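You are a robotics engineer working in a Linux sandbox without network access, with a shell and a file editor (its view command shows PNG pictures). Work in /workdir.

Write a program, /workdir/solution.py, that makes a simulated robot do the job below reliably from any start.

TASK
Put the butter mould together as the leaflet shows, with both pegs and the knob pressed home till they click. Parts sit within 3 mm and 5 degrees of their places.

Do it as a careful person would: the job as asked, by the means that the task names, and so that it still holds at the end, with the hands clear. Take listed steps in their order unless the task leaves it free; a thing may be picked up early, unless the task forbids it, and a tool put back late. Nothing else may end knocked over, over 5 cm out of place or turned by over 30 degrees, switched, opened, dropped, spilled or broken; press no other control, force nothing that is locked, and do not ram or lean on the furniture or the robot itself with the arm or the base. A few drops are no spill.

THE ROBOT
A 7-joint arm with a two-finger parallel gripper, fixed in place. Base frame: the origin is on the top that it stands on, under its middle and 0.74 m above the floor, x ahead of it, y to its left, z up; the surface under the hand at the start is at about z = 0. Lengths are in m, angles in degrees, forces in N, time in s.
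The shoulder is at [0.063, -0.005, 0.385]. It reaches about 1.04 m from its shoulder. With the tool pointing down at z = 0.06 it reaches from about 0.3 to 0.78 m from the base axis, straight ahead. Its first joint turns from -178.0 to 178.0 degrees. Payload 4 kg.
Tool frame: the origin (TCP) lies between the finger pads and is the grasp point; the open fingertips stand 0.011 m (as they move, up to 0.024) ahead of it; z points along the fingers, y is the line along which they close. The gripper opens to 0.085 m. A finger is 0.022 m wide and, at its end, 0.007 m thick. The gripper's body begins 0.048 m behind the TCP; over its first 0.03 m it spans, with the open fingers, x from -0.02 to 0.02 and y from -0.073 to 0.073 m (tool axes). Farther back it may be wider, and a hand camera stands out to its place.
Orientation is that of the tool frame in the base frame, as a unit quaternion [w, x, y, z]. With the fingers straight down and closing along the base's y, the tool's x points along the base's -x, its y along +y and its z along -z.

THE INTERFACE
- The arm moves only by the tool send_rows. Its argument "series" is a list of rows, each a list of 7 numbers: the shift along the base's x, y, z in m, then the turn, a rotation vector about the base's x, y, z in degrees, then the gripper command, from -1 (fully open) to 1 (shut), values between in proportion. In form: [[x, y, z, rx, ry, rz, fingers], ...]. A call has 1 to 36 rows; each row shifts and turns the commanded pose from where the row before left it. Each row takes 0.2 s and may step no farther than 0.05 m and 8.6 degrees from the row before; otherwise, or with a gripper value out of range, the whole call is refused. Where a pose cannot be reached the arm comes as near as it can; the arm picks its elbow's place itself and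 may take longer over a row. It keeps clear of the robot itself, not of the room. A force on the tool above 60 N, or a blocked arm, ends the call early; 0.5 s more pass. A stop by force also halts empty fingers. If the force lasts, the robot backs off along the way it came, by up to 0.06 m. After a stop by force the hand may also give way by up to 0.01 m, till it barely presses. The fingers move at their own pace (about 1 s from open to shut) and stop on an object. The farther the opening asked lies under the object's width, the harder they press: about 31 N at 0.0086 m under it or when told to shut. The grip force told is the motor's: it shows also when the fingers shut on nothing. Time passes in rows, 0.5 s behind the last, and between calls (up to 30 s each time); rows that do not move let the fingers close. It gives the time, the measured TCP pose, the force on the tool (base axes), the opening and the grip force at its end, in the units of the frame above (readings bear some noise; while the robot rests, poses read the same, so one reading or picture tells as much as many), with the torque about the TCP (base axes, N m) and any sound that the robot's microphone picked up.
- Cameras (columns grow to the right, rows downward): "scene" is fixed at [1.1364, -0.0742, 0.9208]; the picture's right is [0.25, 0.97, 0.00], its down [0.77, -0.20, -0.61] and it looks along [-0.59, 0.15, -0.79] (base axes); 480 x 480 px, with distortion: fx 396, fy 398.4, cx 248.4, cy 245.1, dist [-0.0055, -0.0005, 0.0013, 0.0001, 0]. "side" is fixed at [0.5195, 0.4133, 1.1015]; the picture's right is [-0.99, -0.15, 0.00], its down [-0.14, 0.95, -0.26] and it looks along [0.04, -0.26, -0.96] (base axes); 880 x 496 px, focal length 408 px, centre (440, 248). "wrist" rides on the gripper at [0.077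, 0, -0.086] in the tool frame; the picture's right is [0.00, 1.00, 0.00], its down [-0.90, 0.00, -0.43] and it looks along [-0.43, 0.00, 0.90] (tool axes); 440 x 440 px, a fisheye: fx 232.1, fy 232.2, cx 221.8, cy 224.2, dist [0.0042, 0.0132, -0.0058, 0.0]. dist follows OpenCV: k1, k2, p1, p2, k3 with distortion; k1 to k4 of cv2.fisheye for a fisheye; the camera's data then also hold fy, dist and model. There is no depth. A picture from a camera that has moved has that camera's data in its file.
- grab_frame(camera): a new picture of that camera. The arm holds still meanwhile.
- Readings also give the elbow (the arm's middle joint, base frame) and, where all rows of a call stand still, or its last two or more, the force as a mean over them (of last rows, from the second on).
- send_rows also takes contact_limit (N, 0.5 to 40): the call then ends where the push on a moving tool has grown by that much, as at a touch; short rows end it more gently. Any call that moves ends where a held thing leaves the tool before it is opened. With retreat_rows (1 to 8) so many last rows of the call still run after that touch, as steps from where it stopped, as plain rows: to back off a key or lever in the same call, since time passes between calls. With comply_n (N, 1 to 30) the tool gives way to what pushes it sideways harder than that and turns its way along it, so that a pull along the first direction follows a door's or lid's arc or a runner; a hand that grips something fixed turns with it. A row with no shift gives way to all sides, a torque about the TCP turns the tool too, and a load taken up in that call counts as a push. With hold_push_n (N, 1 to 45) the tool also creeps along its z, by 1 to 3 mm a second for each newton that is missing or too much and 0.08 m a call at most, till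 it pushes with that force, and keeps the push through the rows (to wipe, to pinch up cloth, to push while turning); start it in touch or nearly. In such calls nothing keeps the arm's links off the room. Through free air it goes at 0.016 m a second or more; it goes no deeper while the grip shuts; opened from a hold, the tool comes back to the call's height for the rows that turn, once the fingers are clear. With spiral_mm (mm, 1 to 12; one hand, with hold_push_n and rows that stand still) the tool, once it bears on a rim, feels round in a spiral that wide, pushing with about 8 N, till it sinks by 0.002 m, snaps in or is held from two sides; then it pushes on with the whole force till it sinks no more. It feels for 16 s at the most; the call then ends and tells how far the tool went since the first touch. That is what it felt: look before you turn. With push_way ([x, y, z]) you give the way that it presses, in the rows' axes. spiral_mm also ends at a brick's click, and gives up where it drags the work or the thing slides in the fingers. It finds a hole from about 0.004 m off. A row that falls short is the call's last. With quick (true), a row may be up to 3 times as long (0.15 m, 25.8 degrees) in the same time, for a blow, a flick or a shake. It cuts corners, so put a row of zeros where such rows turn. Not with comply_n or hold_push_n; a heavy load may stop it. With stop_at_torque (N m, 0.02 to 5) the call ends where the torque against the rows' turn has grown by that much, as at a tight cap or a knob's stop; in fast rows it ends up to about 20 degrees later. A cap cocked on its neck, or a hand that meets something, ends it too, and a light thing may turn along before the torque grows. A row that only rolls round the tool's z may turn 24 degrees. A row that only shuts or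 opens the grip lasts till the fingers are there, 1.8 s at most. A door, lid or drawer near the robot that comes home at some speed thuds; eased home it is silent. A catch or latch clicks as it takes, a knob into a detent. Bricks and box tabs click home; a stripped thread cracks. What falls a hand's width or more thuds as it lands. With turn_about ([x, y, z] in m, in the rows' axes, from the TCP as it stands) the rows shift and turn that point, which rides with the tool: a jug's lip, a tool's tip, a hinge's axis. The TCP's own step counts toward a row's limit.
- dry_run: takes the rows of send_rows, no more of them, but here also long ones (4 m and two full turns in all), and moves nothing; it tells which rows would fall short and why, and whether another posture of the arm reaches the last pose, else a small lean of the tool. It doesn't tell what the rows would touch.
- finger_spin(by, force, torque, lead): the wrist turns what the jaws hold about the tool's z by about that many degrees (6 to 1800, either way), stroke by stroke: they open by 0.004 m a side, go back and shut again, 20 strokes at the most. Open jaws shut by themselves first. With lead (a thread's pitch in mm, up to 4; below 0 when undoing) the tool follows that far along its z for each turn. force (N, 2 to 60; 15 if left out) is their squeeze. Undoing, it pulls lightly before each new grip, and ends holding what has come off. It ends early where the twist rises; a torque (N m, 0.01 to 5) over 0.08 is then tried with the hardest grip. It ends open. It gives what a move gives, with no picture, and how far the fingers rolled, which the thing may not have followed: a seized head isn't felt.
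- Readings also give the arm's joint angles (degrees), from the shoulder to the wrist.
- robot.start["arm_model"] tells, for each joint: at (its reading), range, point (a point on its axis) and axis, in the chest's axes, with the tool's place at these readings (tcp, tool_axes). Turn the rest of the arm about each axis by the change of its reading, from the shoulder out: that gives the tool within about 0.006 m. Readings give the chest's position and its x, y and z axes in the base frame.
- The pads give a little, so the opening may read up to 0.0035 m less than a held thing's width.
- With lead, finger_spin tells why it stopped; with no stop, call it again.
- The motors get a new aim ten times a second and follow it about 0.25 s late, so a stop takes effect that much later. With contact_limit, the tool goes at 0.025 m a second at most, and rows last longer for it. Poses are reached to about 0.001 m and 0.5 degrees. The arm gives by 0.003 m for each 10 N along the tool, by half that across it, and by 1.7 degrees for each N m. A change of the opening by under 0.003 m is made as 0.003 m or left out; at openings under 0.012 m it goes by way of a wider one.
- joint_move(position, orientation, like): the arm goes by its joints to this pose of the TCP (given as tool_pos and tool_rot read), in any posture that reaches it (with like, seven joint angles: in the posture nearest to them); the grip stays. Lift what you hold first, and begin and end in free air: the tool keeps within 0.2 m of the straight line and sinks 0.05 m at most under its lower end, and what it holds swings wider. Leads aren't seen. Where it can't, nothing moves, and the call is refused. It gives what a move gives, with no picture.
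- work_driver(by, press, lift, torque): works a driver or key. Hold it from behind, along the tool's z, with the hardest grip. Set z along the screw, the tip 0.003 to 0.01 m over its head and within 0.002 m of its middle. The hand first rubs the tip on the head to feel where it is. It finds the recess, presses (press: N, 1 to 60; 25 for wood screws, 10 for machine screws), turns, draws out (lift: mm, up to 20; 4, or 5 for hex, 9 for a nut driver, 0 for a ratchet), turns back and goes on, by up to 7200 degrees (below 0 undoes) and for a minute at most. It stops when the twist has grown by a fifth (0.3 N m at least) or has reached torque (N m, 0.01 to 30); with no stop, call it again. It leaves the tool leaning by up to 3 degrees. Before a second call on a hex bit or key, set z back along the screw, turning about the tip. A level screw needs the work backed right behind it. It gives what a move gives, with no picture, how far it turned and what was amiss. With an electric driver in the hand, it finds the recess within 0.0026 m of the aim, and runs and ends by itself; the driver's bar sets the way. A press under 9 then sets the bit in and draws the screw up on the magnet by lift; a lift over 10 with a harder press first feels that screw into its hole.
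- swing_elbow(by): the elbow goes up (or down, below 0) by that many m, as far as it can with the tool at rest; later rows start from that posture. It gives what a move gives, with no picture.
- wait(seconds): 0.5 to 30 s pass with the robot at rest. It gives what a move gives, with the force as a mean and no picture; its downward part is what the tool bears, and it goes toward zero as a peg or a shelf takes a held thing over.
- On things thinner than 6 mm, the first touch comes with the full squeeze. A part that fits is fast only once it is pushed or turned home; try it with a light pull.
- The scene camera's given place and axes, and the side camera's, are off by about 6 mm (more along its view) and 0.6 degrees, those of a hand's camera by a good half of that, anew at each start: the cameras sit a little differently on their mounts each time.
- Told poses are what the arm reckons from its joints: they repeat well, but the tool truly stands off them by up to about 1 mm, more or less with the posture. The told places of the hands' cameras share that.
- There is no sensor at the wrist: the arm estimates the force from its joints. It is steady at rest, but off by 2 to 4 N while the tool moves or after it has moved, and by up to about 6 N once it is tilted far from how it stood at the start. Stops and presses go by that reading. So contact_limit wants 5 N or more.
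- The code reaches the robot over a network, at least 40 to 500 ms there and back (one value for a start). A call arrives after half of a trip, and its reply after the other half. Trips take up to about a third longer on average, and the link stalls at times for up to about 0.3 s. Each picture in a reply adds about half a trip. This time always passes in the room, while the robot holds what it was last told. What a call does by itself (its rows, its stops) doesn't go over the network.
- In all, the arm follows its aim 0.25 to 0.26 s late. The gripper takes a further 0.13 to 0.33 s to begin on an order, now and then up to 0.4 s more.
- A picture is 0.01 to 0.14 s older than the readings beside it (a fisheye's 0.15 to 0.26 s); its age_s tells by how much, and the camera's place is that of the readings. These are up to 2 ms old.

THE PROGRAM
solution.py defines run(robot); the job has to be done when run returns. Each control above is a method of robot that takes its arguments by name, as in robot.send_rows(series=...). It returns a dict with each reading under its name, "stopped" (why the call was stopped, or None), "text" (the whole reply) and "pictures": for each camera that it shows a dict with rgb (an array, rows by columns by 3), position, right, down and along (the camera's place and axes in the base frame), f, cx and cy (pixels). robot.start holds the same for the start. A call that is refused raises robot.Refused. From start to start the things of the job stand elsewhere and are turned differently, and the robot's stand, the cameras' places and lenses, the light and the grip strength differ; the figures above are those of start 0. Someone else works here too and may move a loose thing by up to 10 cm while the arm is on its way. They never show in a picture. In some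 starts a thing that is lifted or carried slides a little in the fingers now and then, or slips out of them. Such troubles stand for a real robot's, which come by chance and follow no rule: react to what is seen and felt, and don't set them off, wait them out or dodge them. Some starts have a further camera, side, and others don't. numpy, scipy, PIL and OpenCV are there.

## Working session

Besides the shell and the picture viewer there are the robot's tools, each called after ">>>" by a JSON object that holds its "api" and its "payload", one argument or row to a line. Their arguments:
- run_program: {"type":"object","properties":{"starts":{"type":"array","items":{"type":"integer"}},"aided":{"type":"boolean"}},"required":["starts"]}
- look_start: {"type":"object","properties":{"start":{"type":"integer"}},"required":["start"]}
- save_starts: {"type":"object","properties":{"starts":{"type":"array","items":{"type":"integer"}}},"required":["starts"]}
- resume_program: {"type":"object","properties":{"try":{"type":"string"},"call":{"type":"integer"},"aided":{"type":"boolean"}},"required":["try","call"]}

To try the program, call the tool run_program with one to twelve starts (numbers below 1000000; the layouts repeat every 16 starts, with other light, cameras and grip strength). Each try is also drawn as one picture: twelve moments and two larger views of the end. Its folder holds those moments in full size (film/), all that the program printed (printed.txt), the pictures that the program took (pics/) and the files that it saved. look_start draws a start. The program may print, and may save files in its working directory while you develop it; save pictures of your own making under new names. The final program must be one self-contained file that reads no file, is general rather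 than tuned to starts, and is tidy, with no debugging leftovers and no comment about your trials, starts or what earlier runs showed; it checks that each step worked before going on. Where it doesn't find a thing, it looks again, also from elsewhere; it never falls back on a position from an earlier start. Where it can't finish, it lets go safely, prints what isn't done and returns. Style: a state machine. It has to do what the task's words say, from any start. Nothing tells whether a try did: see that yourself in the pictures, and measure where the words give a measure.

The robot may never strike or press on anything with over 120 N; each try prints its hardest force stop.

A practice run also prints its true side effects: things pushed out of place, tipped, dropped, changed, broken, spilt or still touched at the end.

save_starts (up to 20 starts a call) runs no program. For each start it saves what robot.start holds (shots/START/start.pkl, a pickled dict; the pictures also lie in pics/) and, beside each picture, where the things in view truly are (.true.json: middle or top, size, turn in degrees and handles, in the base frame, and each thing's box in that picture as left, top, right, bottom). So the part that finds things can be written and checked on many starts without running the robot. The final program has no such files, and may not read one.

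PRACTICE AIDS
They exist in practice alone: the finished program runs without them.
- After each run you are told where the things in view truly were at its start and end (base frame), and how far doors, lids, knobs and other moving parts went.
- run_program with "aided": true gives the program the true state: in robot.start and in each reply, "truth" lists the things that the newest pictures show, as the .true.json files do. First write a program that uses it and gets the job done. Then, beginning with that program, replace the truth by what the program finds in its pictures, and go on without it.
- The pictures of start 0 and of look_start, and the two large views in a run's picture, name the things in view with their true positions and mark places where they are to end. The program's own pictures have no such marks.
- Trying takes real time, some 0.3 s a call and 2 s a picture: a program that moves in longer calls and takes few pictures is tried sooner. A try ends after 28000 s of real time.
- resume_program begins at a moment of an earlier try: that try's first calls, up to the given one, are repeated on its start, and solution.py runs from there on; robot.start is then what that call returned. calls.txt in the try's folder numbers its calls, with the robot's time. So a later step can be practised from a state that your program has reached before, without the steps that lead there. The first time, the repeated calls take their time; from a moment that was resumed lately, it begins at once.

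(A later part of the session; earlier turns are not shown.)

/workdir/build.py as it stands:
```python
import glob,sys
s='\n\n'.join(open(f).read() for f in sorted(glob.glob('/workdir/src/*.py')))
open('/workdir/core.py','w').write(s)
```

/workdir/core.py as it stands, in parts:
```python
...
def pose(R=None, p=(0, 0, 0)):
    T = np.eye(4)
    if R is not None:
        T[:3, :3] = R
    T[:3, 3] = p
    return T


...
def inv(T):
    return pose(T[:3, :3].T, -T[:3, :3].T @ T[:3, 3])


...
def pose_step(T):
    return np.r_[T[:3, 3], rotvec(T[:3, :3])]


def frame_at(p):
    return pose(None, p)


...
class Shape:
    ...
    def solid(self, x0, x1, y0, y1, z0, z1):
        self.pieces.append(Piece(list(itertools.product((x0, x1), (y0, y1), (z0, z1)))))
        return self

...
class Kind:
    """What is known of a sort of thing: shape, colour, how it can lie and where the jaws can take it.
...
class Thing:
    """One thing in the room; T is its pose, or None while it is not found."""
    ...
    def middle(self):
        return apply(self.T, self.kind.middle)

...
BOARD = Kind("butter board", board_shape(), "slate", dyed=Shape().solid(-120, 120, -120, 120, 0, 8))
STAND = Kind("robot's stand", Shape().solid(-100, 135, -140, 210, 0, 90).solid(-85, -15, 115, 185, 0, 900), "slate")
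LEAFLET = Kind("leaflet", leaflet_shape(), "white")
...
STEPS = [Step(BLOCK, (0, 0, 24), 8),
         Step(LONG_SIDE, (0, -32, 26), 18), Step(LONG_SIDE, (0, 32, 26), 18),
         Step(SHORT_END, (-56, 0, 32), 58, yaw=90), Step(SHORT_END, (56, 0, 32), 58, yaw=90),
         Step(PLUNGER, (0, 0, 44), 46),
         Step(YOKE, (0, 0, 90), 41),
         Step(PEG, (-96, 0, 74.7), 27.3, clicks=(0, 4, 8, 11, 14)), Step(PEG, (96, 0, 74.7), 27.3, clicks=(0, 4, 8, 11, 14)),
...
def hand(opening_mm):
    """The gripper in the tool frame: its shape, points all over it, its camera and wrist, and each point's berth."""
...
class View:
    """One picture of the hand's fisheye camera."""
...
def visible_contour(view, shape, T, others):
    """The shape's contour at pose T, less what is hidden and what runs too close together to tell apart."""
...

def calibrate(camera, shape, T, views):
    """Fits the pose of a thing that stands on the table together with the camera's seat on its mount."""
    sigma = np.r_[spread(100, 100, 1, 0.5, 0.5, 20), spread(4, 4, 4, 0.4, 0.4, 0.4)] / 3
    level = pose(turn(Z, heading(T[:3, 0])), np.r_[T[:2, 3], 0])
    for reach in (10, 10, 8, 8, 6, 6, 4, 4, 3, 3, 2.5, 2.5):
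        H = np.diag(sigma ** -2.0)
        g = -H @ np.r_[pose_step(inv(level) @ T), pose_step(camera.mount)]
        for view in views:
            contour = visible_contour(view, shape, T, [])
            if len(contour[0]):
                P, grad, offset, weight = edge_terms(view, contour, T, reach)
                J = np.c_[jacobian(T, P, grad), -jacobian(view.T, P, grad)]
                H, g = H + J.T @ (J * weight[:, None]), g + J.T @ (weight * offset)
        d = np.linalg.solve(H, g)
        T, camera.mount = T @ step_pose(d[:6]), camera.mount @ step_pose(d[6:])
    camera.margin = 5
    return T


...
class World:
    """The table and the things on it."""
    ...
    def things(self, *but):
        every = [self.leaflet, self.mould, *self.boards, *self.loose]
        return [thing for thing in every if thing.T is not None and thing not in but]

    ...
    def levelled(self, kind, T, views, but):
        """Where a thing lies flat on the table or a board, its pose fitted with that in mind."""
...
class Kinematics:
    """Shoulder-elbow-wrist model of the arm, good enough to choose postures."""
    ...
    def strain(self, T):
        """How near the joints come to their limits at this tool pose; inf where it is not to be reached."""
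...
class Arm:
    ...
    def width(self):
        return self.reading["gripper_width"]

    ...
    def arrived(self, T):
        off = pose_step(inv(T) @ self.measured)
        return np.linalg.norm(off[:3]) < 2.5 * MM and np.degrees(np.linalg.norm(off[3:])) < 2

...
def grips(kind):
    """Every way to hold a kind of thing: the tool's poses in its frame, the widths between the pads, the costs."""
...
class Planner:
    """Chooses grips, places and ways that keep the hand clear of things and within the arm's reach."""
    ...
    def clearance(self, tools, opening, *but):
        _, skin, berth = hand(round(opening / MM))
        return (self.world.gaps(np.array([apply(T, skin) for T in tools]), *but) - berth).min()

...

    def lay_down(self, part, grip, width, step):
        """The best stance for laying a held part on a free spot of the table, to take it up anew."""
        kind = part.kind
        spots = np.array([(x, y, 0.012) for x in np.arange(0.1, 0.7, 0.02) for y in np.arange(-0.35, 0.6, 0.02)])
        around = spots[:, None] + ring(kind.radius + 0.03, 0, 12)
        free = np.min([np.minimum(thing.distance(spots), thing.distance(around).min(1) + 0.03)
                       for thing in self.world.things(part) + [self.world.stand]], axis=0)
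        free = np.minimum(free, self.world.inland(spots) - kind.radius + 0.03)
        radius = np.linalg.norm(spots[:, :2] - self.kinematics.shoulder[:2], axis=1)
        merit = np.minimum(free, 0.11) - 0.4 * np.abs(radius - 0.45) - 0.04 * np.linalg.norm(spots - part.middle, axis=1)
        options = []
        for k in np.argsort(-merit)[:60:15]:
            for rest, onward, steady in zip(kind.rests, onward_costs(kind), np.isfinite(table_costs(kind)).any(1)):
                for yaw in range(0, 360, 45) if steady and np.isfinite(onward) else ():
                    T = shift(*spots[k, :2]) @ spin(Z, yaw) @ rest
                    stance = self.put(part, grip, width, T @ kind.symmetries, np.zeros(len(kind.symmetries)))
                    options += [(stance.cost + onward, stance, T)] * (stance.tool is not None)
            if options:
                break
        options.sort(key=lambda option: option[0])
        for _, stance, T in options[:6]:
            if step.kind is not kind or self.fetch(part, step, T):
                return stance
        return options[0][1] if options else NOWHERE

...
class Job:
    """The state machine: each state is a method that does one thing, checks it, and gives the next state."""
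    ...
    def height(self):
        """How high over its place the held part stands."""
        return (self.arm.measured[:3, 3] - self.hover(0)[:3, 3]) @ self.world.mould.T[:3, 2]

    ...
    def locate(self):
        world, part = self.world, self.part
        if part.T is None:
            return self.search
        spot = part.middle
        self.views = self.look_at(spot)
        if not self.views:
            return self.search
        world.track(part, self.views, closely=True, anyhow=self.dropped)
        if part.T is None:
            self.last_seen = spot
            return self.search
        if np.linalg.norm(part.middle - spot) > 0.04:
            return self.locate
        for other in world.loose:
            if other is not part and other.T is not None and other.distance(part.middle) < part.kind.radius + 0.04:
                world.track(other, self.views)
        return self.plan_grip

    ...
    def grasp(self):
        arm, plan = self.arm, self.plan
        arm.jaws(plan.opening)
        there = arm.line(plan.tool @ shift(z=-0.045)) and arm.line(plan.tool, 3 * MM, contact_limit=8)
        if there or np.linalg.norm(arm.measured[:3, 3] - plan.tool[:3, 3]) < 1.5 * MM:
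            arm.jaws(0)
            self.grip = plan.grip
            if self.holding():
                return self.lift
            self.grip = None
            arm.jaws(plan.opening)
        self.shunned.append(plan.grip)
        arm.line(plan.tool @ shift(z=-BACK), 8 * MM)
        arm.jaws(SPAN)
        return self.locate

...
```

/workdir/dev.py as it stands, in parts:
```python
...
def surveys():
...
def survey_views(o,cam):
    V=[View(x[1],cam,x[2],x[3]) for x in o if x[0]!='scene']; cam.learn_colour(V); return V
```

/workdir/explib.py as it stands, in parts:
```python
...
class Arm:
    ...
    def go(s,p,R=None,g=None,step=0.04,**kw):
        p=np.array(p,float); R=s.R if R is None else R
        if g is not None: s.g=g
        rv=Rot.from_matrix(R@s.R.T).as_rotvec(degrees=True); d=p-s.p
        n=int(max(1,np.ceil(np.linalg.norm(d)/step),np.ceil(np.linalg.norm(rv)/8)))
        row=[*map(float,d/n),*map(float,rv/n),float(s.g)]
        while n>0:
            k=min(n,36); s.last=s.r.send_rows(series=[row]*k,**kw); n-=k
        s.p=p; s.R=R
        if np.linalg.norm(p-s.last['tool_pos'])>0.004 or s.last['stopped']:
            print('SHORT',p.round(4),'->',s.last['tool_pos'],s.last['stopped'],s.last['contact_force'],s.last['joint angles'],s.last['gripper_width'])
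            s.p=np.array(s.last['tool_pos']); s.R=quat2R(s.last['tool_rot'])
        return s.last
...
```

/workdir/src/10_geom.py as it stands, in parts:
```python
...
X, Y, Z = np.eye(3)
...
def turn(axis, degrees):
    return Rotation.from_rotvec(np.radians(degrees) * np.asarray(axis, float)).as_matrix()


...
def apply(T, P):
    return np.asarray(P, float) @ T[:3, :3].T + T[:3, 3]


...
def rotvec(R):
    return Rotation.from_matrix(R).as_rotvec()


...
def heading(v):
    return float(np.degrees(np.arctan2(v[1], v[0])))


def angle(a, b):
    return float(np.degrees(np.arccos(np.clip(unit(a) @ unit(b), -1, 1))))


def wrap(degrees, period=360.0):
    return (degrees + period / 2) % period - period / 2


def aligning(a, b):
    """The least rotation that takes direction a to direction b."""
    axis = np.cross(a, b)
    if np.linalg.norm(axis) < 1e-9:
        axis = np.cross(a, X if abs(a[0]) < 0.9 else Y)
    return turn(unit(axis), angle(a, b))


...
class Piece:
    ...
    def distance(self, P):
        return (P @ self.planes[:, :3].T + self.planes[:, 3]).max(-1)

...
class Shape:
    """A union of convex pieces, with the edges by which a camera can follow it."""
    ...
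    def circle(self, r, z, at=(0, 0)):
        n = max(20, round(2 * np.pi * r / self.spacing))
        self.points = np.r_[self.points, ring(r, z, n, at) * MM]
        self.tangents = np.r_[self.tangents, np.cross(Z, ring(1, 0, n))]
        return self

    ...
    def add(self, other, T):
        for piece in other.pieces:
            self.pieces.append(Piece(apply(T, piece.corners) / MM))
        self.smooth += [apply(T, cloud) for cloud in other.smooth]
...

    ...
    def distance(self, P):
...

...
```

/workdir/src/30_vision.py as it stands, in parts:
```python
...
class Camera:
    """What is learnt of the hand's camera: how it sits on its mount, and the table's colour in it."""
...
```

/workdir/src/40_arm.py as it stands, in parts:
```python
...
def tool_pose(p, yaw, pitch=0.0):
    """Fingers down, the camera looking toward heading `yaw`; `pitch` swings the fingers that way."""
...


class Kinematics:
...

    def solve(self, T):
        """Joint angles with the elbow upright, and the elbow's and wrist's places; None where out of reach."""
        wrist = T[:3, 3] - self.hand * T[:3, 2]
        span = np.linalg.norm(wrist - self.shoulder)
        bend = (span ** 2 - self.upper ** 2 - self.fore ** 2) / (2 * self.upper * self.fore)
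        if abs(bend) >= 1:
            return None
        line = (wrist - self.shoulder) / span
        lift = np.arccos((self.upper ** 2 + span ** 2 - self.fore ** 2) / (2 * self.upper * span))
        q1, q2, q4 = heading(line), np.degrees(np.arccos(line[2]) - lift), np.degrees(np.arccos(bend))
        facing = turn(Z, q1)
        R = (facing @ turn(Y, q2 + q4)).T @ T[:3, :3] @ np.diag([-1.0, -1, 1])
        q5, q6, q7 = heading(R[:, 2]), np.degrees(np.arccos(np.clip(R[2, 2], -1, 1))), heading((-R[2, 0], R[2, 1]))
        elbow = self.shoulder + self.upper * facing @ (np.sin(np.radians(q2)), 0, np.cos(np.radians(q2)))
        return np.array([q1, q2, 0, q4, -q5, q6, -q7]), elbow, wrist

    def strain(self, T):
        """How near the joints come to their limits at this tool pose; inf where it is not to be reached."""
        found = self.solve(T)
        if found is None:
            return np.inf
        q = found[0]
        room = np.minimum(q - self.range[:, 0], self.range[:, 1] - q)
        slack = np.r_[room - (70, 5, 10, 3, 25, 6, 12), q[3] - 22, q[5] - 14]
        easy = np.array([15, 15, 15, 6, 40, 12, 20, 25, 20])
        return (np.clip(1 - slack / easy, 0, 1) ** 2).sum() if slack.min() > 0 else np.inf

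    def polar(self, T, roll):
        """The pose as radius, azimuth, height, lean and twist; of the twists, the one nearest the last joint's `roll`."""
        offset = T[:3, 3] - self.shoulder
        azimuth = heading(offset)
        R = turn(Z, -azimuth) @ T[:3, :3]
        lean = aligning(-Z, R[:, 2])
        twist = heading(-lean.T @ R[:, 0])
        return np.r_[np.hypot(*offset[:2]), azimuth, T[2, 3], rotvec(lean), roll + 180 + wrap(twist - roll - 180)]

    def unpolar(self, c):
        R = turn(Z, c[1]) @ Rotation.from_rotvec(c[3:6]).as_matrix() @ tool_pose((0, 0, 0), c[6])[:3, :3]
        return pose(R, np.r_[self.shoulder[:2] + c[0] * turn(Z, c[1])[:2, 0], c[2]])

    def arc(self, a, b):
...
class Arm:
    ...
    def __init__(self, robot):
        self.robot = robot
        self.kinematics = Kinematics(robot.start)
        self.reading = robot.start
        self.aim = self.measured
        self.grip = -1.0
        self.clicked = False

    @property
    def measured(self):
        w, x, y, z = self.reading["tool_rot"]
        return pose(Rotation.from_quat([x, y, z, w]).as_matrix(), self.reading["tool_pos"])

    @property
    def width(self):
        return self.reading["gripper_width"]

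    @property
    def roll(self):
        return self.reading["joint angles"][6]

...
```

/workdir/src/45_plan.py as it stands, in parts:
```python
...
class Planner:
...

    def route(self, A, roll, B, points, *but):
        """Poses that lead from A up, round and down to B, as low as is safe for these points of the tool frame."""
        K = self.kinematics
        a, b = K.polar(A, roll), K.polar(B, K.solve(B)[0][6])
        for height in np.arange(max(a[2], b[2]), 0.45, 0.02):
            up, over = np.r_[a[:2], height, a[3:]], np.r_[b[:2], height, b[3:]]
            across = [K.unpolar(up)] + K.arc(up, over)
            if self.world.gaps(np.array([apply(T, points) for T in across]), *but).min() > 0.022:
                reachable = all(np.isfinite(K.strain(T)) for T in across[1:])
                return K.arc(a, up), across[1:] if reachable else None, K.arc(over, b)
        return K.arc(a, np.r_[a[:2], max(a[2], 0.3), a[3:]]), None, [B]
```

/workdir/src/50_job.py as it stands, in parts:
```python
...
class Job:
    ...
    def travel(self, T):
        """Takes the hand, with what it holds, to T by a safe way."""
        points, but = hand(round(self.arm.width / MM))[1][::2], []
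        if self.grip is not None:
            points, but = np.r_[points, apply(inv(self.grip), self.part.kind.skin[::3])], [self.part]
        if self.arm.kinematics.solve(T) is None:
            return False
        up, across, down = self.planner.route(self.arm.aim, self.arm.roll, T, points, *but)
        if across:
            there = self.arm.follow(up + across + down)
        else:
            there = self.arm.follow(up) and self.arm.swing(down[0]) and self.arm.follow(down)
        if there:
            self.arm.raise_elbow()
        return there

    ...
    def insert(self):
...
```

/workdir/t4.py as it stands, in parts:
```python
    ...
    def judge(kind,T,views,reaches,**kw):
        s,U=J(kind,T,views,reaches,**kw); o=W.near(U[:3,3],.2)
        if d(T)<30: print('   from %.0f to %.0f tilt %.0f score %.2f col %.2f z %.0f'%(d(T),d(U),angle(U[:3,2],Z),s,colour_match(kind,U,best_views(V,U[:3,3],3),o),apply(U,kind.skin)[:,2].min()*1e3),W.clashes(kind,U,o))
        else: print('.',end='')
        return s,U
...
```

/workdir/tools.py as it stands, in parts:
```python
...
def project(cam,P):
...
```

```bash
cd /workdir; wc -l src/*; cat > t7.py <<'E'
from dev import *
import time,sys
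np.set_printoptions(precision=3,suppress=True,linewidth=200)
S=surveys()
def world(k,upto):
    Ts,edges,mount=pickle.load(open('v/world%d.pkl'%k,'rb'))
    W=World(); W.edges=edges
    for th,T in zip([W.leaflet,W.mould]+W.boards+W.loose,Ts):
        th.T=T
        if T is not None and th.kind.holds: th.T=W.levelled(th.kind,T,[],[th])
    P=Planner(W,Kinematics(S[k][0]))
    for i,st in enumerate(STEPS):
        part=min((p for p in W.loose if p.kind is st.kind),key=lambda p:np.inf if p.T is None else np.linalg.norm(p.middle[:2]))
        if i==upto: return W,P,part,st
        W.loose.remove(part)
        W.mould.kind=Kind("mould",copy.deepcopy(W.mould.kind.shape).add(st.kind.shape,st.T),"wood",flips=[Z])
if __name__=='__main__':
  for k,i in ((0,6),(9,6),(15,6),(1,0)):
    W,P,part,st=world(k,i); G,w,own=grips(part.kind)
    print(k,part.kind.name,part.middle,'tilt',angle(part.T[:3,2],Z))
    for g in range(len(G)):
        if G[g][2,2]<-.999 and G[g][1,1]>0 and abs(G[g][0,3])<.001:
            tool=part.T@G[g]; goal=W.mould.T@st.T@G[g]
            print('  own',own[g],'tcp',G[g][:3,3],'strain',[round(P.kinematics.strain(part.T@F@G[g]),1) for F in part.kind.flips[::len(part.kind.flips)-1]],'gap',[round(1e3*P.clearance([tool],w[g]+m,part),1) for m in (0,.0044,.01)],'goalgap',[round(1e3*P.clearance([goal],w[g]+m,part),1) for m in (0,.0044,.01)])
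    _,skin,berth=hand(55)
    for th in W.things(part)+[W.stand]:
        d=(th.distance(apply(tool,skin))-berth)
        if d.min()<.008: print('     ',th.kind.name,round(d.min()*1e3,1),skin[d.argmin()])
E
python t7.py
```

```text
  250 src/10_geom.py
  160 src/20_parts.py
  295 src/30_vision.py
  178 src/35_world.py
  150 src/40_arm.py
  195 src/45_plan.py
  338 src/50_job.py
 1566 total
0 yoke [0.281 0.26  0.022] tilt 0.0
  own 4.0 tcp [-0.     0.     0.025] strain [inf, inf] gap [np.float64(11.8), np.float64(12.5), np.float64(13.8)] goalgap [np.float64(4.0), np.float64(4.8), np.float64(6.1)]
  own 2.0 tcp [-0.     0.     0.023] strain [inf, inf] gap [np.float64(9.8), np.float64(10.5), np.float64(11.8)] goalgap [np.float64(2.0), np.float64(2.8), np.float64(4.1)]
  own 0.7 tcp [-0.    0.    0.02] strain [inf, inf] gap [np.float64(6.8), np.float64(7.5), np.float64(8.8)] goalgap [np.float64(-1.0), np.float64(-0.2), np.float64(1.1)]
  own 0.2 tcp [-0.     0.     0.016] strain [inf, inf] gap [np.float64(2.8), np.float64(3.5), np.float64(4.8)] goalgap [np.float64(-5.0), np.float64(-4.2), np.float64(-2.9)]
  own 0.0 tcp [-0.     0.     0.011] strain [inf, inf] gap [np.float64(-2.2), np.float64(-1.4), np.float64(-0.1)] goalgap [np.float64(-5.9), np.float64(-5.8), np.float64(-5.8)]
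      butter board -1.2 [0.009 0.03  0.02 ]
9 yoke [0.277 0.119 0.022] tilt 0.0
  own 4.0 tcp [-0.     0.     0.025] strain [inf, inf] gap [np.float64(11.6), np.float64(12.3), np.float64(13.6)] goalgap [np.float64(4.0), np.float64(4.8), np.float64(6.1)]
  own 2.0 tcp [-0.     0.     0.023] strain [inf, inf] gap [np.float64(9.6), np.float64(10.3), np.float64(11.6)] goalgap [np.float64(2.0), np.float64(2.8), np.float64(4.1)]
  own 0.7 tcp [-0.    0.    0.02] strain [inf, inf] gap [np.float64(6.6), np.float64(7.3), np.float64(8.6)] goalgap [np.float64(-1.0), np.float64(-0.2), np.float64(1.1)]
  own 0.2 tcp [-0.     0.     0.016] strain [inf, inf] gap [np.float64(2.6), np.float64(3.3), np.float64(4.6)] goalgap [np.float64(-5.0), np.float64(-4.2), np.float64(-2.9)]
  own 0.0 tcp [-0.     0.     0.011] strain [inf, inf] gap [np.float64(-2.4), np.float64(-1.6), np.float64(-0.3)] goalgap [np.float64(-5.9), np.float64(-5.8), np.float64(-5.8)]
      butter board -1.4 [-0.011  0.03   0.02 ]
15 yoke [0.18  0.222 0.022] tilt 0.0
  own 4.0 tcp [-0.     0.     0.025] strain [inf, inf] gap [np.float64(-8.7), np.float64(-10.2), np.float64(-12.4)] goalgap [np.float64(4.0), np.float64(4.8), np.float64(6.1)]
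  own 2.0 tcp [-0.     0.     0.023] strain [inf, inf] gap [np.float64(-10.3), np.float64(-10.2), np.float64(-12.4)] goalgap [np.float64(2.0), np.float64(2.8), np.float64(4.1)]
  own 0.7 tcp [-0.    0.    0.02] strain [inf, inf] gap [np.float64(-10.4), np.float64(-10.2), np.float64(-12.4)] goalgap [np.float64(-1.0), np.float64(-0.2), np.float64(1.1)]
  own 0.2 tcp [-0.     0.     0.016] strain [inf, inf] gap [np.float64(-10.4), np.float64(-10.2), np.float64(-13.4)] goalgap [np.float64(-5.0), np.float64(-4.2), np.float64(-2.9)]
  own 0.0 tcp [-0.     0.     0.011] strain [inf, inf] gap [np.float64(-10.4), np.float64(-11.7), np.float64(-13.4)] goalgap [np.float64(-5.9), np.float64(-5.8), np.float64(-5.8)]
      butter board -1.3 [-0.011  0.03   0.02 ]
      robot's stand -11.5 [-0.014  0.063 -0.054]
1 carved block [0.408 0.298 0.006] tilt 0.221323904124872
  own 4.0 tcp [-0.     0.     0.033] strain [np.float64(0.4), np.float64(0.4)] gap [np.float64(-1.1), np.float64(-3.0), np.float64(-3.4)] goalgap [np.float64(4.0), np.float64(4.8), np.float64(6.1)]
  own 2.0 tcp [-0.     0.     0.031] strain [np.float64(0.4), np.float64(0.4)] gap [np.float64(-2.5), np.float64(-3.0), np.float64(-5.4)] goalgap [np.float64(2.0), np.float64(2.8), np.float64(4.1)]
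  own 0.7 tcp [-0.     0.     0.028] strain [np.float64(0.4), np.float64(0.4)] gap [np.float64(-4.3), np.float64(-3.5), np.float64(-6.0)] goalgap [np.float64(-1.0), np.float64(-0.2), np.float64(1.1)]
  own 0.2 tcp [-0.     0.     0.024] strain [np.float64(0.4), np.float64(0.4)] gap [np.float64(-4.6), np.float64(-6.5), np.float64(-6.2)] goalgap [np.float64(-5.0), np.float64(-4.2), np.float64(-2.9)]
  own 0.0 tcp [-0.     0.     0.019] strain [np.float64(0.5), np.float64(0.5)] gap [np.float64(-7.1), np.float64(-6.5), np.float64(-8.8)] goalgap [np.float64(-6.0), np.float64(-6.0), np.float64(-5.9)]
      butter board -6.5 [ 0.014 -0.044 -0.   ]
```

```bash
cd /workdir; cat tools.py | head -50; cat > t8.py <<'E'
from dev import *
import tools
S=surveys(); ims=[]
s,o,tr=S[15]
cam=Camera(); cam.mount=pickle.load(open('v/world15.pkl','rb'))[2]
V=survey_views(o,cam)
box=Shape().box(-90,125,-130,200,50,85)
def show(im,proj,sc,c):
    im=cv2.resize(np.ascontiguousarray(im[...,::-1]),None,fx=sc,fy=sc,interpolation=cv2.INTER_CUBIC)
    im=(255*(im/255.)**.6).astype(np.uint8)
    for p in (proj(box.points[::3])+.5)*sc-.5: cv2.circle(im,(int(p[0]),int(p[1])),1,(0,0,255),-1)
    q=(proj(np.array([c]))[0]*sc).astype(int); im=cv2.copyMakeBorder(im,300,300,300,300,0)
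    return im[q[1]:q[1]+600,q[0]:q[0]+600]
for n in s['pictures']:
    if n!='wrist':
        P=s['pictures'][n]; ims.append(show(P['rgb'],lambda X:tools.project(P,X),5,(0.1,0.17,0.06)))
for v in V[-3:-1]: ims.append(show(np.clip(v.image,0,255).astype(np.uint8),v.project,4,(0.1,0.17,0.06)))
s=S[0][0]; P=s['pictures']['side']; ims.append(show(P['rgb'],lambda X:tools.project(P,X),5,(0.1,0.17,0.06)))
cv2.imwrite('v/stand.jpg',np.hstack(ims[:3]) if len(ims)<4 else np.vstack([np.hstack(ims[:2]),np.hstack(ims[-2:])]))
E
python t8.py
```

```text
import numpy as np, cv2, pickle
def project(cam,P):
    P=np.asarray(P,float)-cam['position']
    x=P@cam['right'];y=P@cam['down'];z=P@cam['along']
    fx=cam['f'];fy=cam.get('fy',fx);d=cam.get('dist')
    if cam.get('model')=='fisheye':
        r=np.hypot(x,y);th=np.arctan2(r,z);t2=th*th
        s=th*(1+t2*(d[0]+t2*(d[1]+t2*(d[2]+t2*d[3]))))/np.maximum(r,1e-12)
        return np.stack([cam['cx']+fx*x*s,cam['cy']+fy*y*s],-1)
    x=x/z;y=y/z
    if d is not None:
        r2=x*x+y*y;k=1+r2*(d[0]+r2*(d[1]+r2*d[4]))
        x,y=x*k+2*d[2]*x*y+d[3]*(r2+2*x*x),y*k+d[2]*(r2+2*y*y)+2*d[3]*x*y
    return np.stack([cam['cx']+fx*x,cam['cy']+fy*y],-1)
def plane(cam,o,u,v,w,h,res):
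    a=(np.arange(int(w/res))+.5)*res-w/2;b=(np.arange(int(h/res))+.5)*res-h/2
    P=np.asarray(o)+a[None,:,None]*np.asarray(u)+b[:,None,None]*np.asarray(v)
    q=project(cam,P).astype(np.float32)
    return cv2.remap(np.ascontiguousarray(cam['rgb'][...,::-1]),q[...,0],q[...,1],cv2.INTER_CUBIC)
def sheet(ims,n,out,scale=1):
    ims=[cv2.resize(i,None,fx=scale,fy=scale,interpolation=cv2.INTER_CUBIC) if scale!=1 else i for i in ims]
    h=max(i.shape[0] for i in ims);w=max(i.shape[1] for i in ims)
    ims=[cv2.copyMakeBorder(i,0,h-i.shape[0],0,w-i.shape[1],0) for i in ims]
    while len(ims)%n: ims.append(np.zeros_like(ims[0]))
    cv2.imwrite(out,np.vstack([np.hstack(ims[i:i+n]) for i in range(0,len(ims),n)]),[cv2.IMWRITE_JPEG_QUALITY,92])
def bgr(c): return np.ascontiguousarray(c['rgb'][...,::-1])
def crop(cam,tgt,w,n=300):
    # virtual pinhole view toward tgt, upright, w metres wide
    tgt=np.asarray(tgt,float); al=tgt-cam['position']; al/=np.linalg.norm(al)
    r=np.cross(al,[0,0,1.]); r/=np.linalg.norm(r); d=np.cross(al,r)
    return plane(cam,tgt,r,d,w,w,w/n*0.9999)
```

View /workdir/v/stand.jpg

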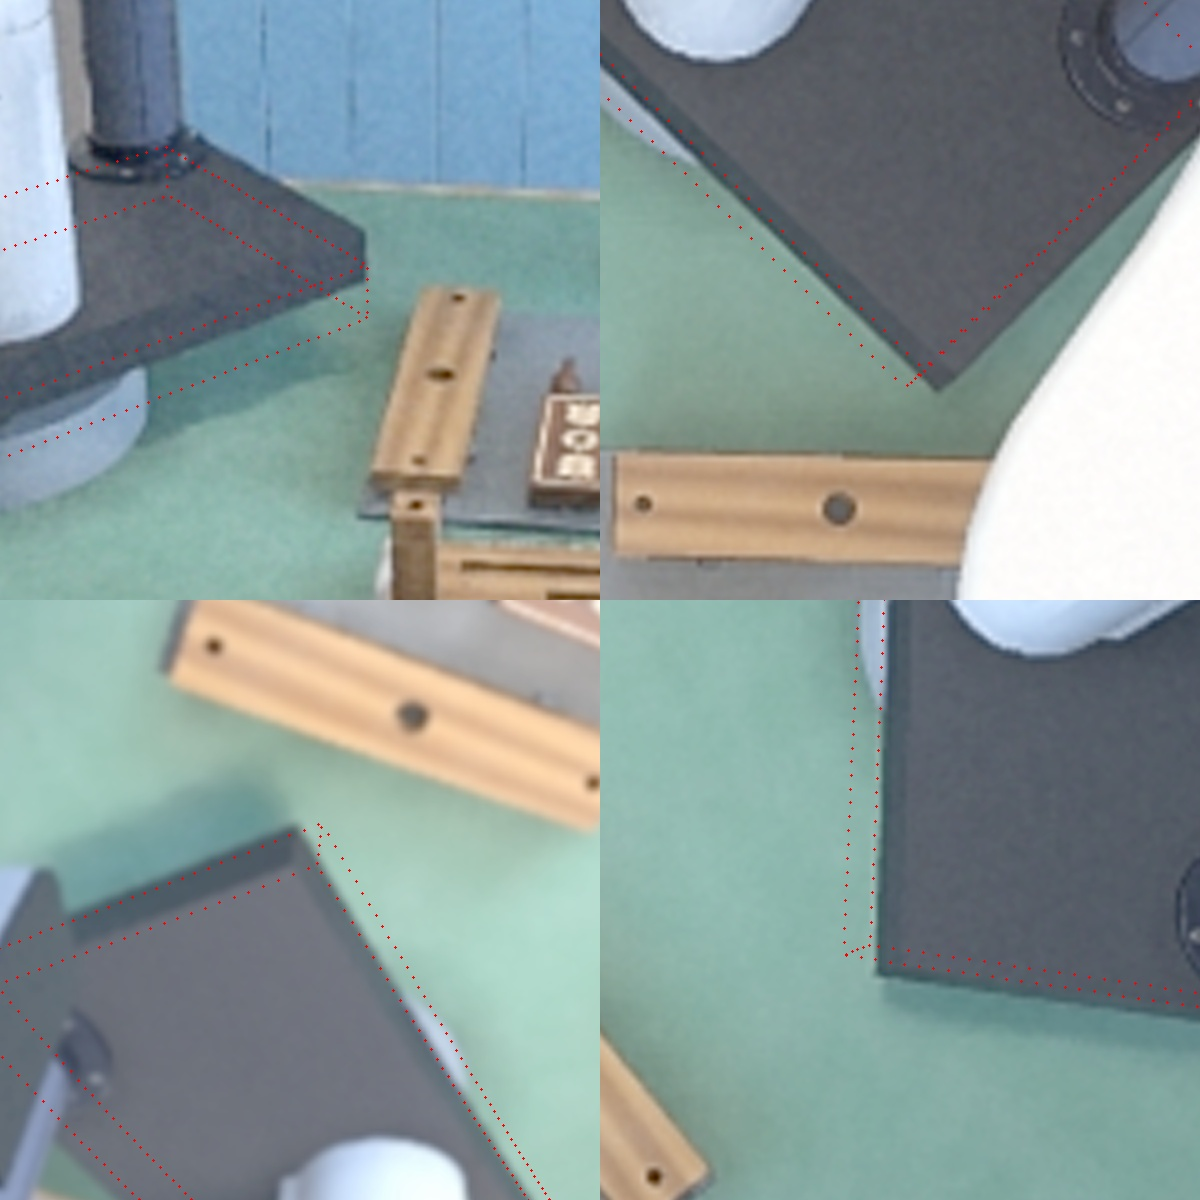

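```bash
cd /workdir; cat >> t8.py <<'E'
from scipy.optimize import least_squares
c=np.array([[0.1,0.17,0.06]]); s=S[15][0]
pr=[lambda X:tools.project(s['pictures']['scene'],X),lambda X:tools.project(s['pictures']['side'],X),V[-2].project]
for name,obs in (('bottom',[(365,277),(340,391),(297,226)]),('top',[(365,231),(340,372),(295,259)])):
    f=lambda X:np.concatenate([(p(X[None])[0]+.5)*sc-.5-((p(c)[0]*sc).astype(int)-300)-o for p,sc,o in zip(pr,(5,5,4),obs)])
    r=least_squares(f,[.12,.2,.08]); print(name,r.x.round(4),r.fun.round(0))
E
python t8.py
python - <<'E'
p='/workdir/src/40_arm.py'; s=open(p).read()
a=s.index('    def solve(self'); b=s.index('    def unpolar(self')
s=s[:a]+'''    def solve(self, T):
        """Joint angles with the elbow upright, and the elbow's place; None where the pose is out of reach."""
        wrist = T[:3, 3] - self.hand * T[:3, 2]
        span = np.linalg.norm(wrist - self.shoulder)
        bend = (span ** 2 - self.upper ** 2 - self.fore ** 2) / (2 * self.upper * self.fore)
        if abs(bend) >= 1:
            return None
        line = (wrist - self.shoulder) / span
        lift = np.arccos((self.upper ** 2 + span ** 2 - self.fore ** 2) / (2 * self.upper * span))
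        q1, q2, q4 = heading(line), np.degrees(np.arccos(line[2]) - lift), np.degrees(np.arccos(bend))
        facing = turn(Z, q1)
        R = (facing @ turn(Y, q2 + q4)).T @ T[:3, :3] @ np.diag([-1.0, -1, 1])
        q5, q6, q7 = -heading(R[:, 2]), np.degrees(np.arccos(np.clip(R[2, 2], -1, 1))), -heading((-R[2, 0], R[2, 1]))
        if abs(q5) > 90:
            q5, q6, q7 = wrap(q5 + 180), -q6, wrap(q7 + 180)
        elbow = self.shoulder + self.upper * facing @ (np.sin(np.radians(q2)), 0, np.cos(np.radians(q2)))
        return np.array([q1, q2, 0, q4, q5, q6, q7]), elbow

    def strain(self, T):
        """How near the joints come to their limits at this tool pose; inf where it is not to be reached."""
        found = self.solve(T)
        if found is None:
            return np.inf
        q = found[0]
        sideways = abs(q[4]) * min(1.0, abs(q[5]) / 15)
        roll = self.polar(T)[6] - 180
        q[6] = roll + wrap(q[6] - roll) * min(1.0, abs(q[5]) / 15)
        room = np.minimum(q - self.range[:, 0], self.range[:, 1] - q)
        slack = np.r_[room - (70, 5, 10, 3, 25, 6, 12), q[3] - 22, 165 - abs(roll)]
        easy = np.array([15, 15, 15, 6, 40, 12, 20, 25, 20])
        return (np.clip(1 - slack / easy, 0, 1) ** 2).sum() + (sideways / 70) ** 4 if slack.min() > 0 else np.inf

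    def polar(self, T):
        """The pose as radius, azimuth, height, lean and twist; the last joint is at mid-range at a twist of 180."""
        offset = T[:3, 3] - self.shoulder
        azimuth = heading(offset)
        R = turn(Z, -azimuth) @ T[:3, :3]
        lean = aligning(-Z, R[:, 2])
        return np.r_[np.hypot(*offset[:2]), azimuth, T[2, 3], rotvec(lean), heading(-lean.T @ R[:, 0]) % 360]

'''+s[b:]
s=s.replace('''    @property
    def roll(self):
        return self.reading["joint angles"][6]

''','')
open(p,'w').write(s)
p='/workdir/src/45_plan.py'; s=open(p).read()
s=s.replace("def route(self, A, roll, B,","def route(self, A, B,").replace("K.polar(A, roll), K.polar(B, K.solve(B)[0][6])","K.polar(A), K.polar(B)")
open(p,'w').write(s)
p='/workdir/src/50_job.py'; s=open(p).read()
s=s.replace("self.arm.aim, self.arm.roll, T","self.arm.aim, T")
open(p,'w').write(s)
p='/workdir/src/10_geom.py'; s=open(p).read()
s=s.replace('''    return Rotation.from_rotvec(np.radians(degrees) * np.asarray(axis, float)).as_matrix()''','''    return cv2.Rodrigues(np.radians(degrees) * np.asarray(axis, float))[0]''')
open(p,'w').write(s)
E
python build.py; python - <<'E'
import sys; sys.path.insert(0,'/workdir')
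from dev import *
S=surveys(); K=Kinematics(S[0][0])
for yaw,pitch,p in ((180,0,(.5,0,.1)),(100,0,(.5,0,.1)),(135,0,(.281,.26,.03)),(133,0,(.18,.222,.03)),(90,45,(.5,0,.1)),(90,45,(.35,0,.03))):
    T=tool_pose(p,yaw,pitch); print(K.solve(T)[0].round(0),K.polar(T).round(2),K.strain(T))
E
```

```text
bottom [0.1188 0.211  0.0679] [11.  5.  1. -5. -1.  4.]
top [0.121  0.2081 0.0954] [ 9. 12. 10. -1.  4.  9.]
[ -0.  44.   0. 108.  -0.  28.  -0.] [4.4e-01 0.0e+00 1.0e-01 0.0e+00 0.0e+00 0.0e+00 1.8e+02] 4.694281735497582e-127
[ -0.  44.   0. 108.  -0.  28. -80.] [  0.44   0.     0.1    0.     0.     0.   100.  ] 1.963050987685046e-63
[ 50.  50.   0. 127.  -0.   3. -95.] [3.400e-01 4.965e+01 3.000e-02 0.000e+00 0.000e+00 0.000e+00 8.535e+01] 2.1253617113033222e-62
[  62.   52.    0.  143.    0.  -15. -109.] [2.500e-01 6.163e+01 3.000e-02 0.000e+00 0.000e+00 0.000e+00 7.137e+01] inf
[-26.  59.   0.  97. -47.  59. -26.] [ 0.44  0.    0.1   0.79 -0.    0.   90.  ] 0.20930477925551347
[-37.  65.   0. 118. -56.  43.   4.] [ 2.9e-01  0.0e+00  3.0e-02  7.9e-01 -0.0e+00  0.0e+00  9.0e+01] 0.4012267267135093
```

```bash
cd /workdir; python - <<'E'
p='/workdir/src/20_parts.py'; s=open(p).read()
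s=s.replace('''Shape().solid(-100, 135, -140, 210, 0, 90).solid(-85, -15, 115, 185, 0, 900), "slate")''','''Shape().solid(-100, 121, -140, 209, 60, 98).solid(-100, 140, -90, 90, 0, 60)
             .solid(-85, -15, 115, 185, 0, 900), "slate")''')
open(p,'w').write(s)
E
cat > dev_tail.py <<'E'


# ================= development hooks (not part of the final program)
import pickle as _pk, time as _time
np.set_printoptions(precision=2, suppress=True, linewidth=220)
_LOG = []
def _draw(v, items, sc=2):
    im = cv2.resize(np.clip(v.image[..., ::-1], 0, 255).astype(np.uint8), None, fx=sc, fy=sc, interpolation=cv2.INTER_CUBIC)
    for th in items:
        l, n = visible_contour(v, th.kind.shape, th.T, [o for o in items if o is not th])
        for p in (v.project(apply(th.T, l)) + .5) * sc - .5:
            cv2.circle(im, (int(p[0] * 16), int(p[1] * 16)), 8, (0, 0, 255), -1, cv2.LINE_AA, 4)
    return im
def _d(T):
    d = pose_step(T); return np.r_[d[:3] * 1e3, np.degrees(d[3:])]
_run0 = Job.run
def _run(self):
    log = open('log.txt', 'w'); shots = []; robot = self.robot
    def say(*a): print(*a, file=log, flush=True)
    self.say = say
    send0, pic0, sp0, sm0, tr0 = self.arm.send, self.picture, self.sight_part, self.sight_mould, self.world.track
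    def send(series, **o):
        send0(series, **o); r = self.arm.reading
        extra = [l for l in r['text'].split('\n') if l and not l.startswith(('time_s', 'tool_', 'contact_', 'torque', 'gripper_', 'grasp_', 'joint a', 'elbow', 'chest', 'truth'))]
        if o or r['stopped'] or extra or not self.arm.arrived(self.arm.aim) or len(series) == 1:
            say('    send', len(series), o, 't%.0f' % r['time_s'], 'off', _d(inv(frame_at(self.arm.aim[:3, 3])) @ self.arm.measured @ inv(pose(self.arm.aim[:3, :3]))), 'F', np.array(r['contact_force']), 'w%.1f' % (r['gripper_width'] * 1e3), 'gf', r['grasp_force'], 'STOP ' + str(r['stopped']) if r['stopped'] else '', ' | '.join(extra)[:400])
    def picture():
        v = pic0(); shots.append(v); return v
    def sight_part(views, *a, **k):
        g = self.grip; ok = sp0(views, *a, **k); say('    part', ok, _d(inv(self.grip) @ g), 'vs plan', _d(inv(self.grip) @ self.plan.grip)); return ok
    def sight_mould(views, *a, **k):
        T = self.world.mould.T; ok = sm0(views, *a, **k); say('    mould', ok, _d(inv(T) @ self.world.mould.T)); return ok
    def track(th, *a, **k):
        T, m = th.T, th.middle; s = tr0(th, *a, **k)
        say('    track', th.kind.name, '%.2f' % s, None if th.T is None else (th.middle * 1e3, (th.middle - m) * 1e3, 'tilt %.1f yaw %.1f' % (angle(th.T[:3, 2], Z), heading(th.T[:3, 0])))); return s
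    self.arm.send, self.picture, self.sight_part, self.sight_mould, self.world.track = send, picture, sight_part, sight_mould, track
    count = [0]; trail = []
    def wrapped(name):
        f = getattr(self, name)
        def g():
            t0 = _time.process_time(); n0 = len(shots)
            say(name, self.part.kind.name if self.part else '', 'robot t%.0f' % self.arm.reading['time_s'], 'pic', count[0])
            if name in ('choose',): trail.append('|')
            elif self.visits[name] > 1 or name in ('search', 'recover', 'lay_down', 'give_up'): trail.append(name)
            nxt = f()
            if name == 'plan_grip' and self.plan: say('    plan %.1f' % self.plan.cost, 'direct', self.plan.direct, 'w', self.plan.width, 'open', self.plan.opening, 'tilt %.0f' % angle(self.plan.tool[:3, 2], -Z), 'tcp', self.plan.grip[:3, 3] * 1e3)
            if name == 'calibrate': say('    mount', _d(self.camera.mount))
            if name == 'insert' and self.grip is not None: say('    height %.1f' % (self.height() * 1e3))
            for v in shots:
                items = self.world.things()
                if self.grip is not None: items = [t for t in items if t is not self.part] + [Thing(self.part.kind, v.tool @ inv(self.grip))]
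                items = [t for t in items if np.linalg.norm(t.middle - v.eye) < 0.5]
                if name not in ('survey', 'calibrate'): cv2.imwrite('o%03d_%s.jpg' % (count[0], name), _draw(v, items)[:640, 80:800], [cv2.IMWRITE_JPEG_QUALITY, 88])
                _LOG.append(dict(n=count[0], state=name, image=v.raw, told=v.told, focal=v.focal, centre=v.centre, dist=v.dist, tool=v.tool, opening=v.opening, mount=self.camera.mount, table=self.camera.table, grip=self.grip, plan_grip=self.plan and self.plan.grip, part=self.part and self.part.kind.name, placed=len(self.placed), things=[(t.kind.name, t.T) for t in self.world.things()]))
                count[0] += 1
            del shots[:]
            say('    cpu %.1f' % (_time.process_time() - t0)) if _time.process_time() - t0 > 4 else None
            return nxt
        g.__name__ = name
        return g
    for name in _STATES: setattr(self, name, wrapped(name))
    try: _run0(self)
    finally:
        _pk.dump(_LOG, open('log.pkl', 'wb')); print(' '.join(trail), 't%.0f' % self.arm.reading['time_s'])
Job.run = _run
_v0 = View.__init__
def _vi(self, picture, camera, tool, opening):
    _v0(self, picture, camera, tool, opening); self.raw = np.asarray(picture['rgb'], np.uint8); self.opening = opening
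View.__init__ = _vi
_names = [n for n in Job.__dict__ if not n.startswith('_')]
_STATES = [n for n in _names[_names.index('survey'):] if n not in ('let_go',)]
E
cat > mk.sh <<'E'
cd /workdir; python build.py; cat core.py dev_tail.py > solution.py; python -c "import ast;ast.parse(open('/workdir/solution.py').read())"
E
sh mk.sh; OMP_NUM_THREADS=1 python t6.py 9 15 | tail -2
```

```text
9 car:4.0/3(0s) lon:0.4/0(0s) lon:0.5/7(0s) sho:3.9/14(3s) sho:5.0/22(2s) plu:1.7/0(0s) yok:6.2/7(0s) peg:28.9/16R(5s) peg:26.0/15R(1s) col:7.8/25(2s) kno:0.3/1(2s)
15 car:4.1/2(0s) lon:0.2/0(0s) lon:0.2/0(0s) sho:2.7/0(1s) sho:2.7/0(1s) plu:1.7/0(0s) yok:8.6/7(0s) peg:24.8/1R(2s) peg:25.0/0R(1s) col:4.6/0(2s) kno:0.2/0(2s)
```

>>> {"api": "run_program", "payload": {
  "starts": [11],
  "aided": true
}}

```text
start 11: the program ran to its end; ended at 1653 s after 686 calls; force stops 0; side effects: bm collar is still touched; picture: runs/013_start11/film.png
truly, at the start (base frame, m): butter mould base middle [0.482, 0.149, 0.045], turned 140.0 degrees; long side middle [0.676, -0.094, 0.04], turned 140.0 degrees; short end middle [0.745, -0.012, 0.037], turned 140.0 degrees; long side middle [0.71, -0.053, 0.04], turned 140.0 degrees; short end middle [0.78, 0.03, 0.037], turned 140.0 degrees; carved block middle [0.349, 0.319, 0.018], turned 134.0 degrees; plunger middle [0.182, 0.483, 0.044], turned -134.0 degrees; yoke middle [0.243, 0.303, 0.022], turned 134.0 degrees; stop collar middle [0.348, 0.405, 0.014], turned 32.0 degrees; yoke peg middle [0.429, 0.358, 0.031], turned 134.0 degrees; yoke peg middle [0.51, 0.421, 0.009], turned 22.0 degrees; plunger knob middle [0.333, 0.468, 0.023], turned -125.0 degrees; leaflet middle [0.389, -0.256, 0.133], turned 139.0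 degrees; slotted board middle [0.728, -0.032, 0.009], turned 140.0 degrees
truly, at the end (base frame, m): butter mould base middle [0.482, 0.149, 0.045], turned 140.0 degrees; long side middle [0.503, 0.173, 0.058], turned -40.0 degrees; short end middle [0.439, 0.185, 0.061], turned -130.0 degrees; long side middle [0.461, 0.124, 0.058], turned -40.0 degrees; short end middle [0.525, 0.112, 0.061], turned 50.0 degrees; carved block middle [0.482, 0.149, 0.036], turned -40.0 degrees; plunger middle [0.482, 0.147, 0.09], turned 140.0 degrees; yoke middle [0.482, 0.147, 0.096], turned -22.0 degrees; stop collar middle [0.471, 0.202, 0.182], turned 132.0 degrees; yoke peg middle [0.409, 0.211, 0.096], turned 95.0 degrees; yoke peg middle [0.034, 0.517, 0.009], turned 153.0 degrees; plunger knob middle [0.333, 0.468, 0.023], turned -125.0 degrees; butter board middle [0.306, 0.364, 0.013], turned 134.0 degrees; slotted board middle [0.728, -0.032, 0.009], turned 140.0 degrees
press -0.0011582007242577352 False
press -0.0006227315556638635 False
Not done: collar, knob
survey calibrate survey calibrate | locate plan_grip approach grasp | | | | search locate | | | align insert align insert align insert align insert | align insert align insert align insert align insert align insert recover locate search locate plan_grip approach grasp lift lay_down locate plan_grip approach grasp lift lay_down locate plan_grip approach grasp lift lay_down locate plan_grip approach grasp locate plan_grip approach grasp lift lay_down locate plan_grip approach grasp locate plan_grip approach grasp lift lay_down locate plan_grip approach locate plan_grip approach grasp lift carry align insert press | locate plan_grip recover carry recover carry recover carry recover carry recover carry recover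 carry recover carry recover carry recover carry recover carry recover carry recover carry recover carry recover give_up t1653
```

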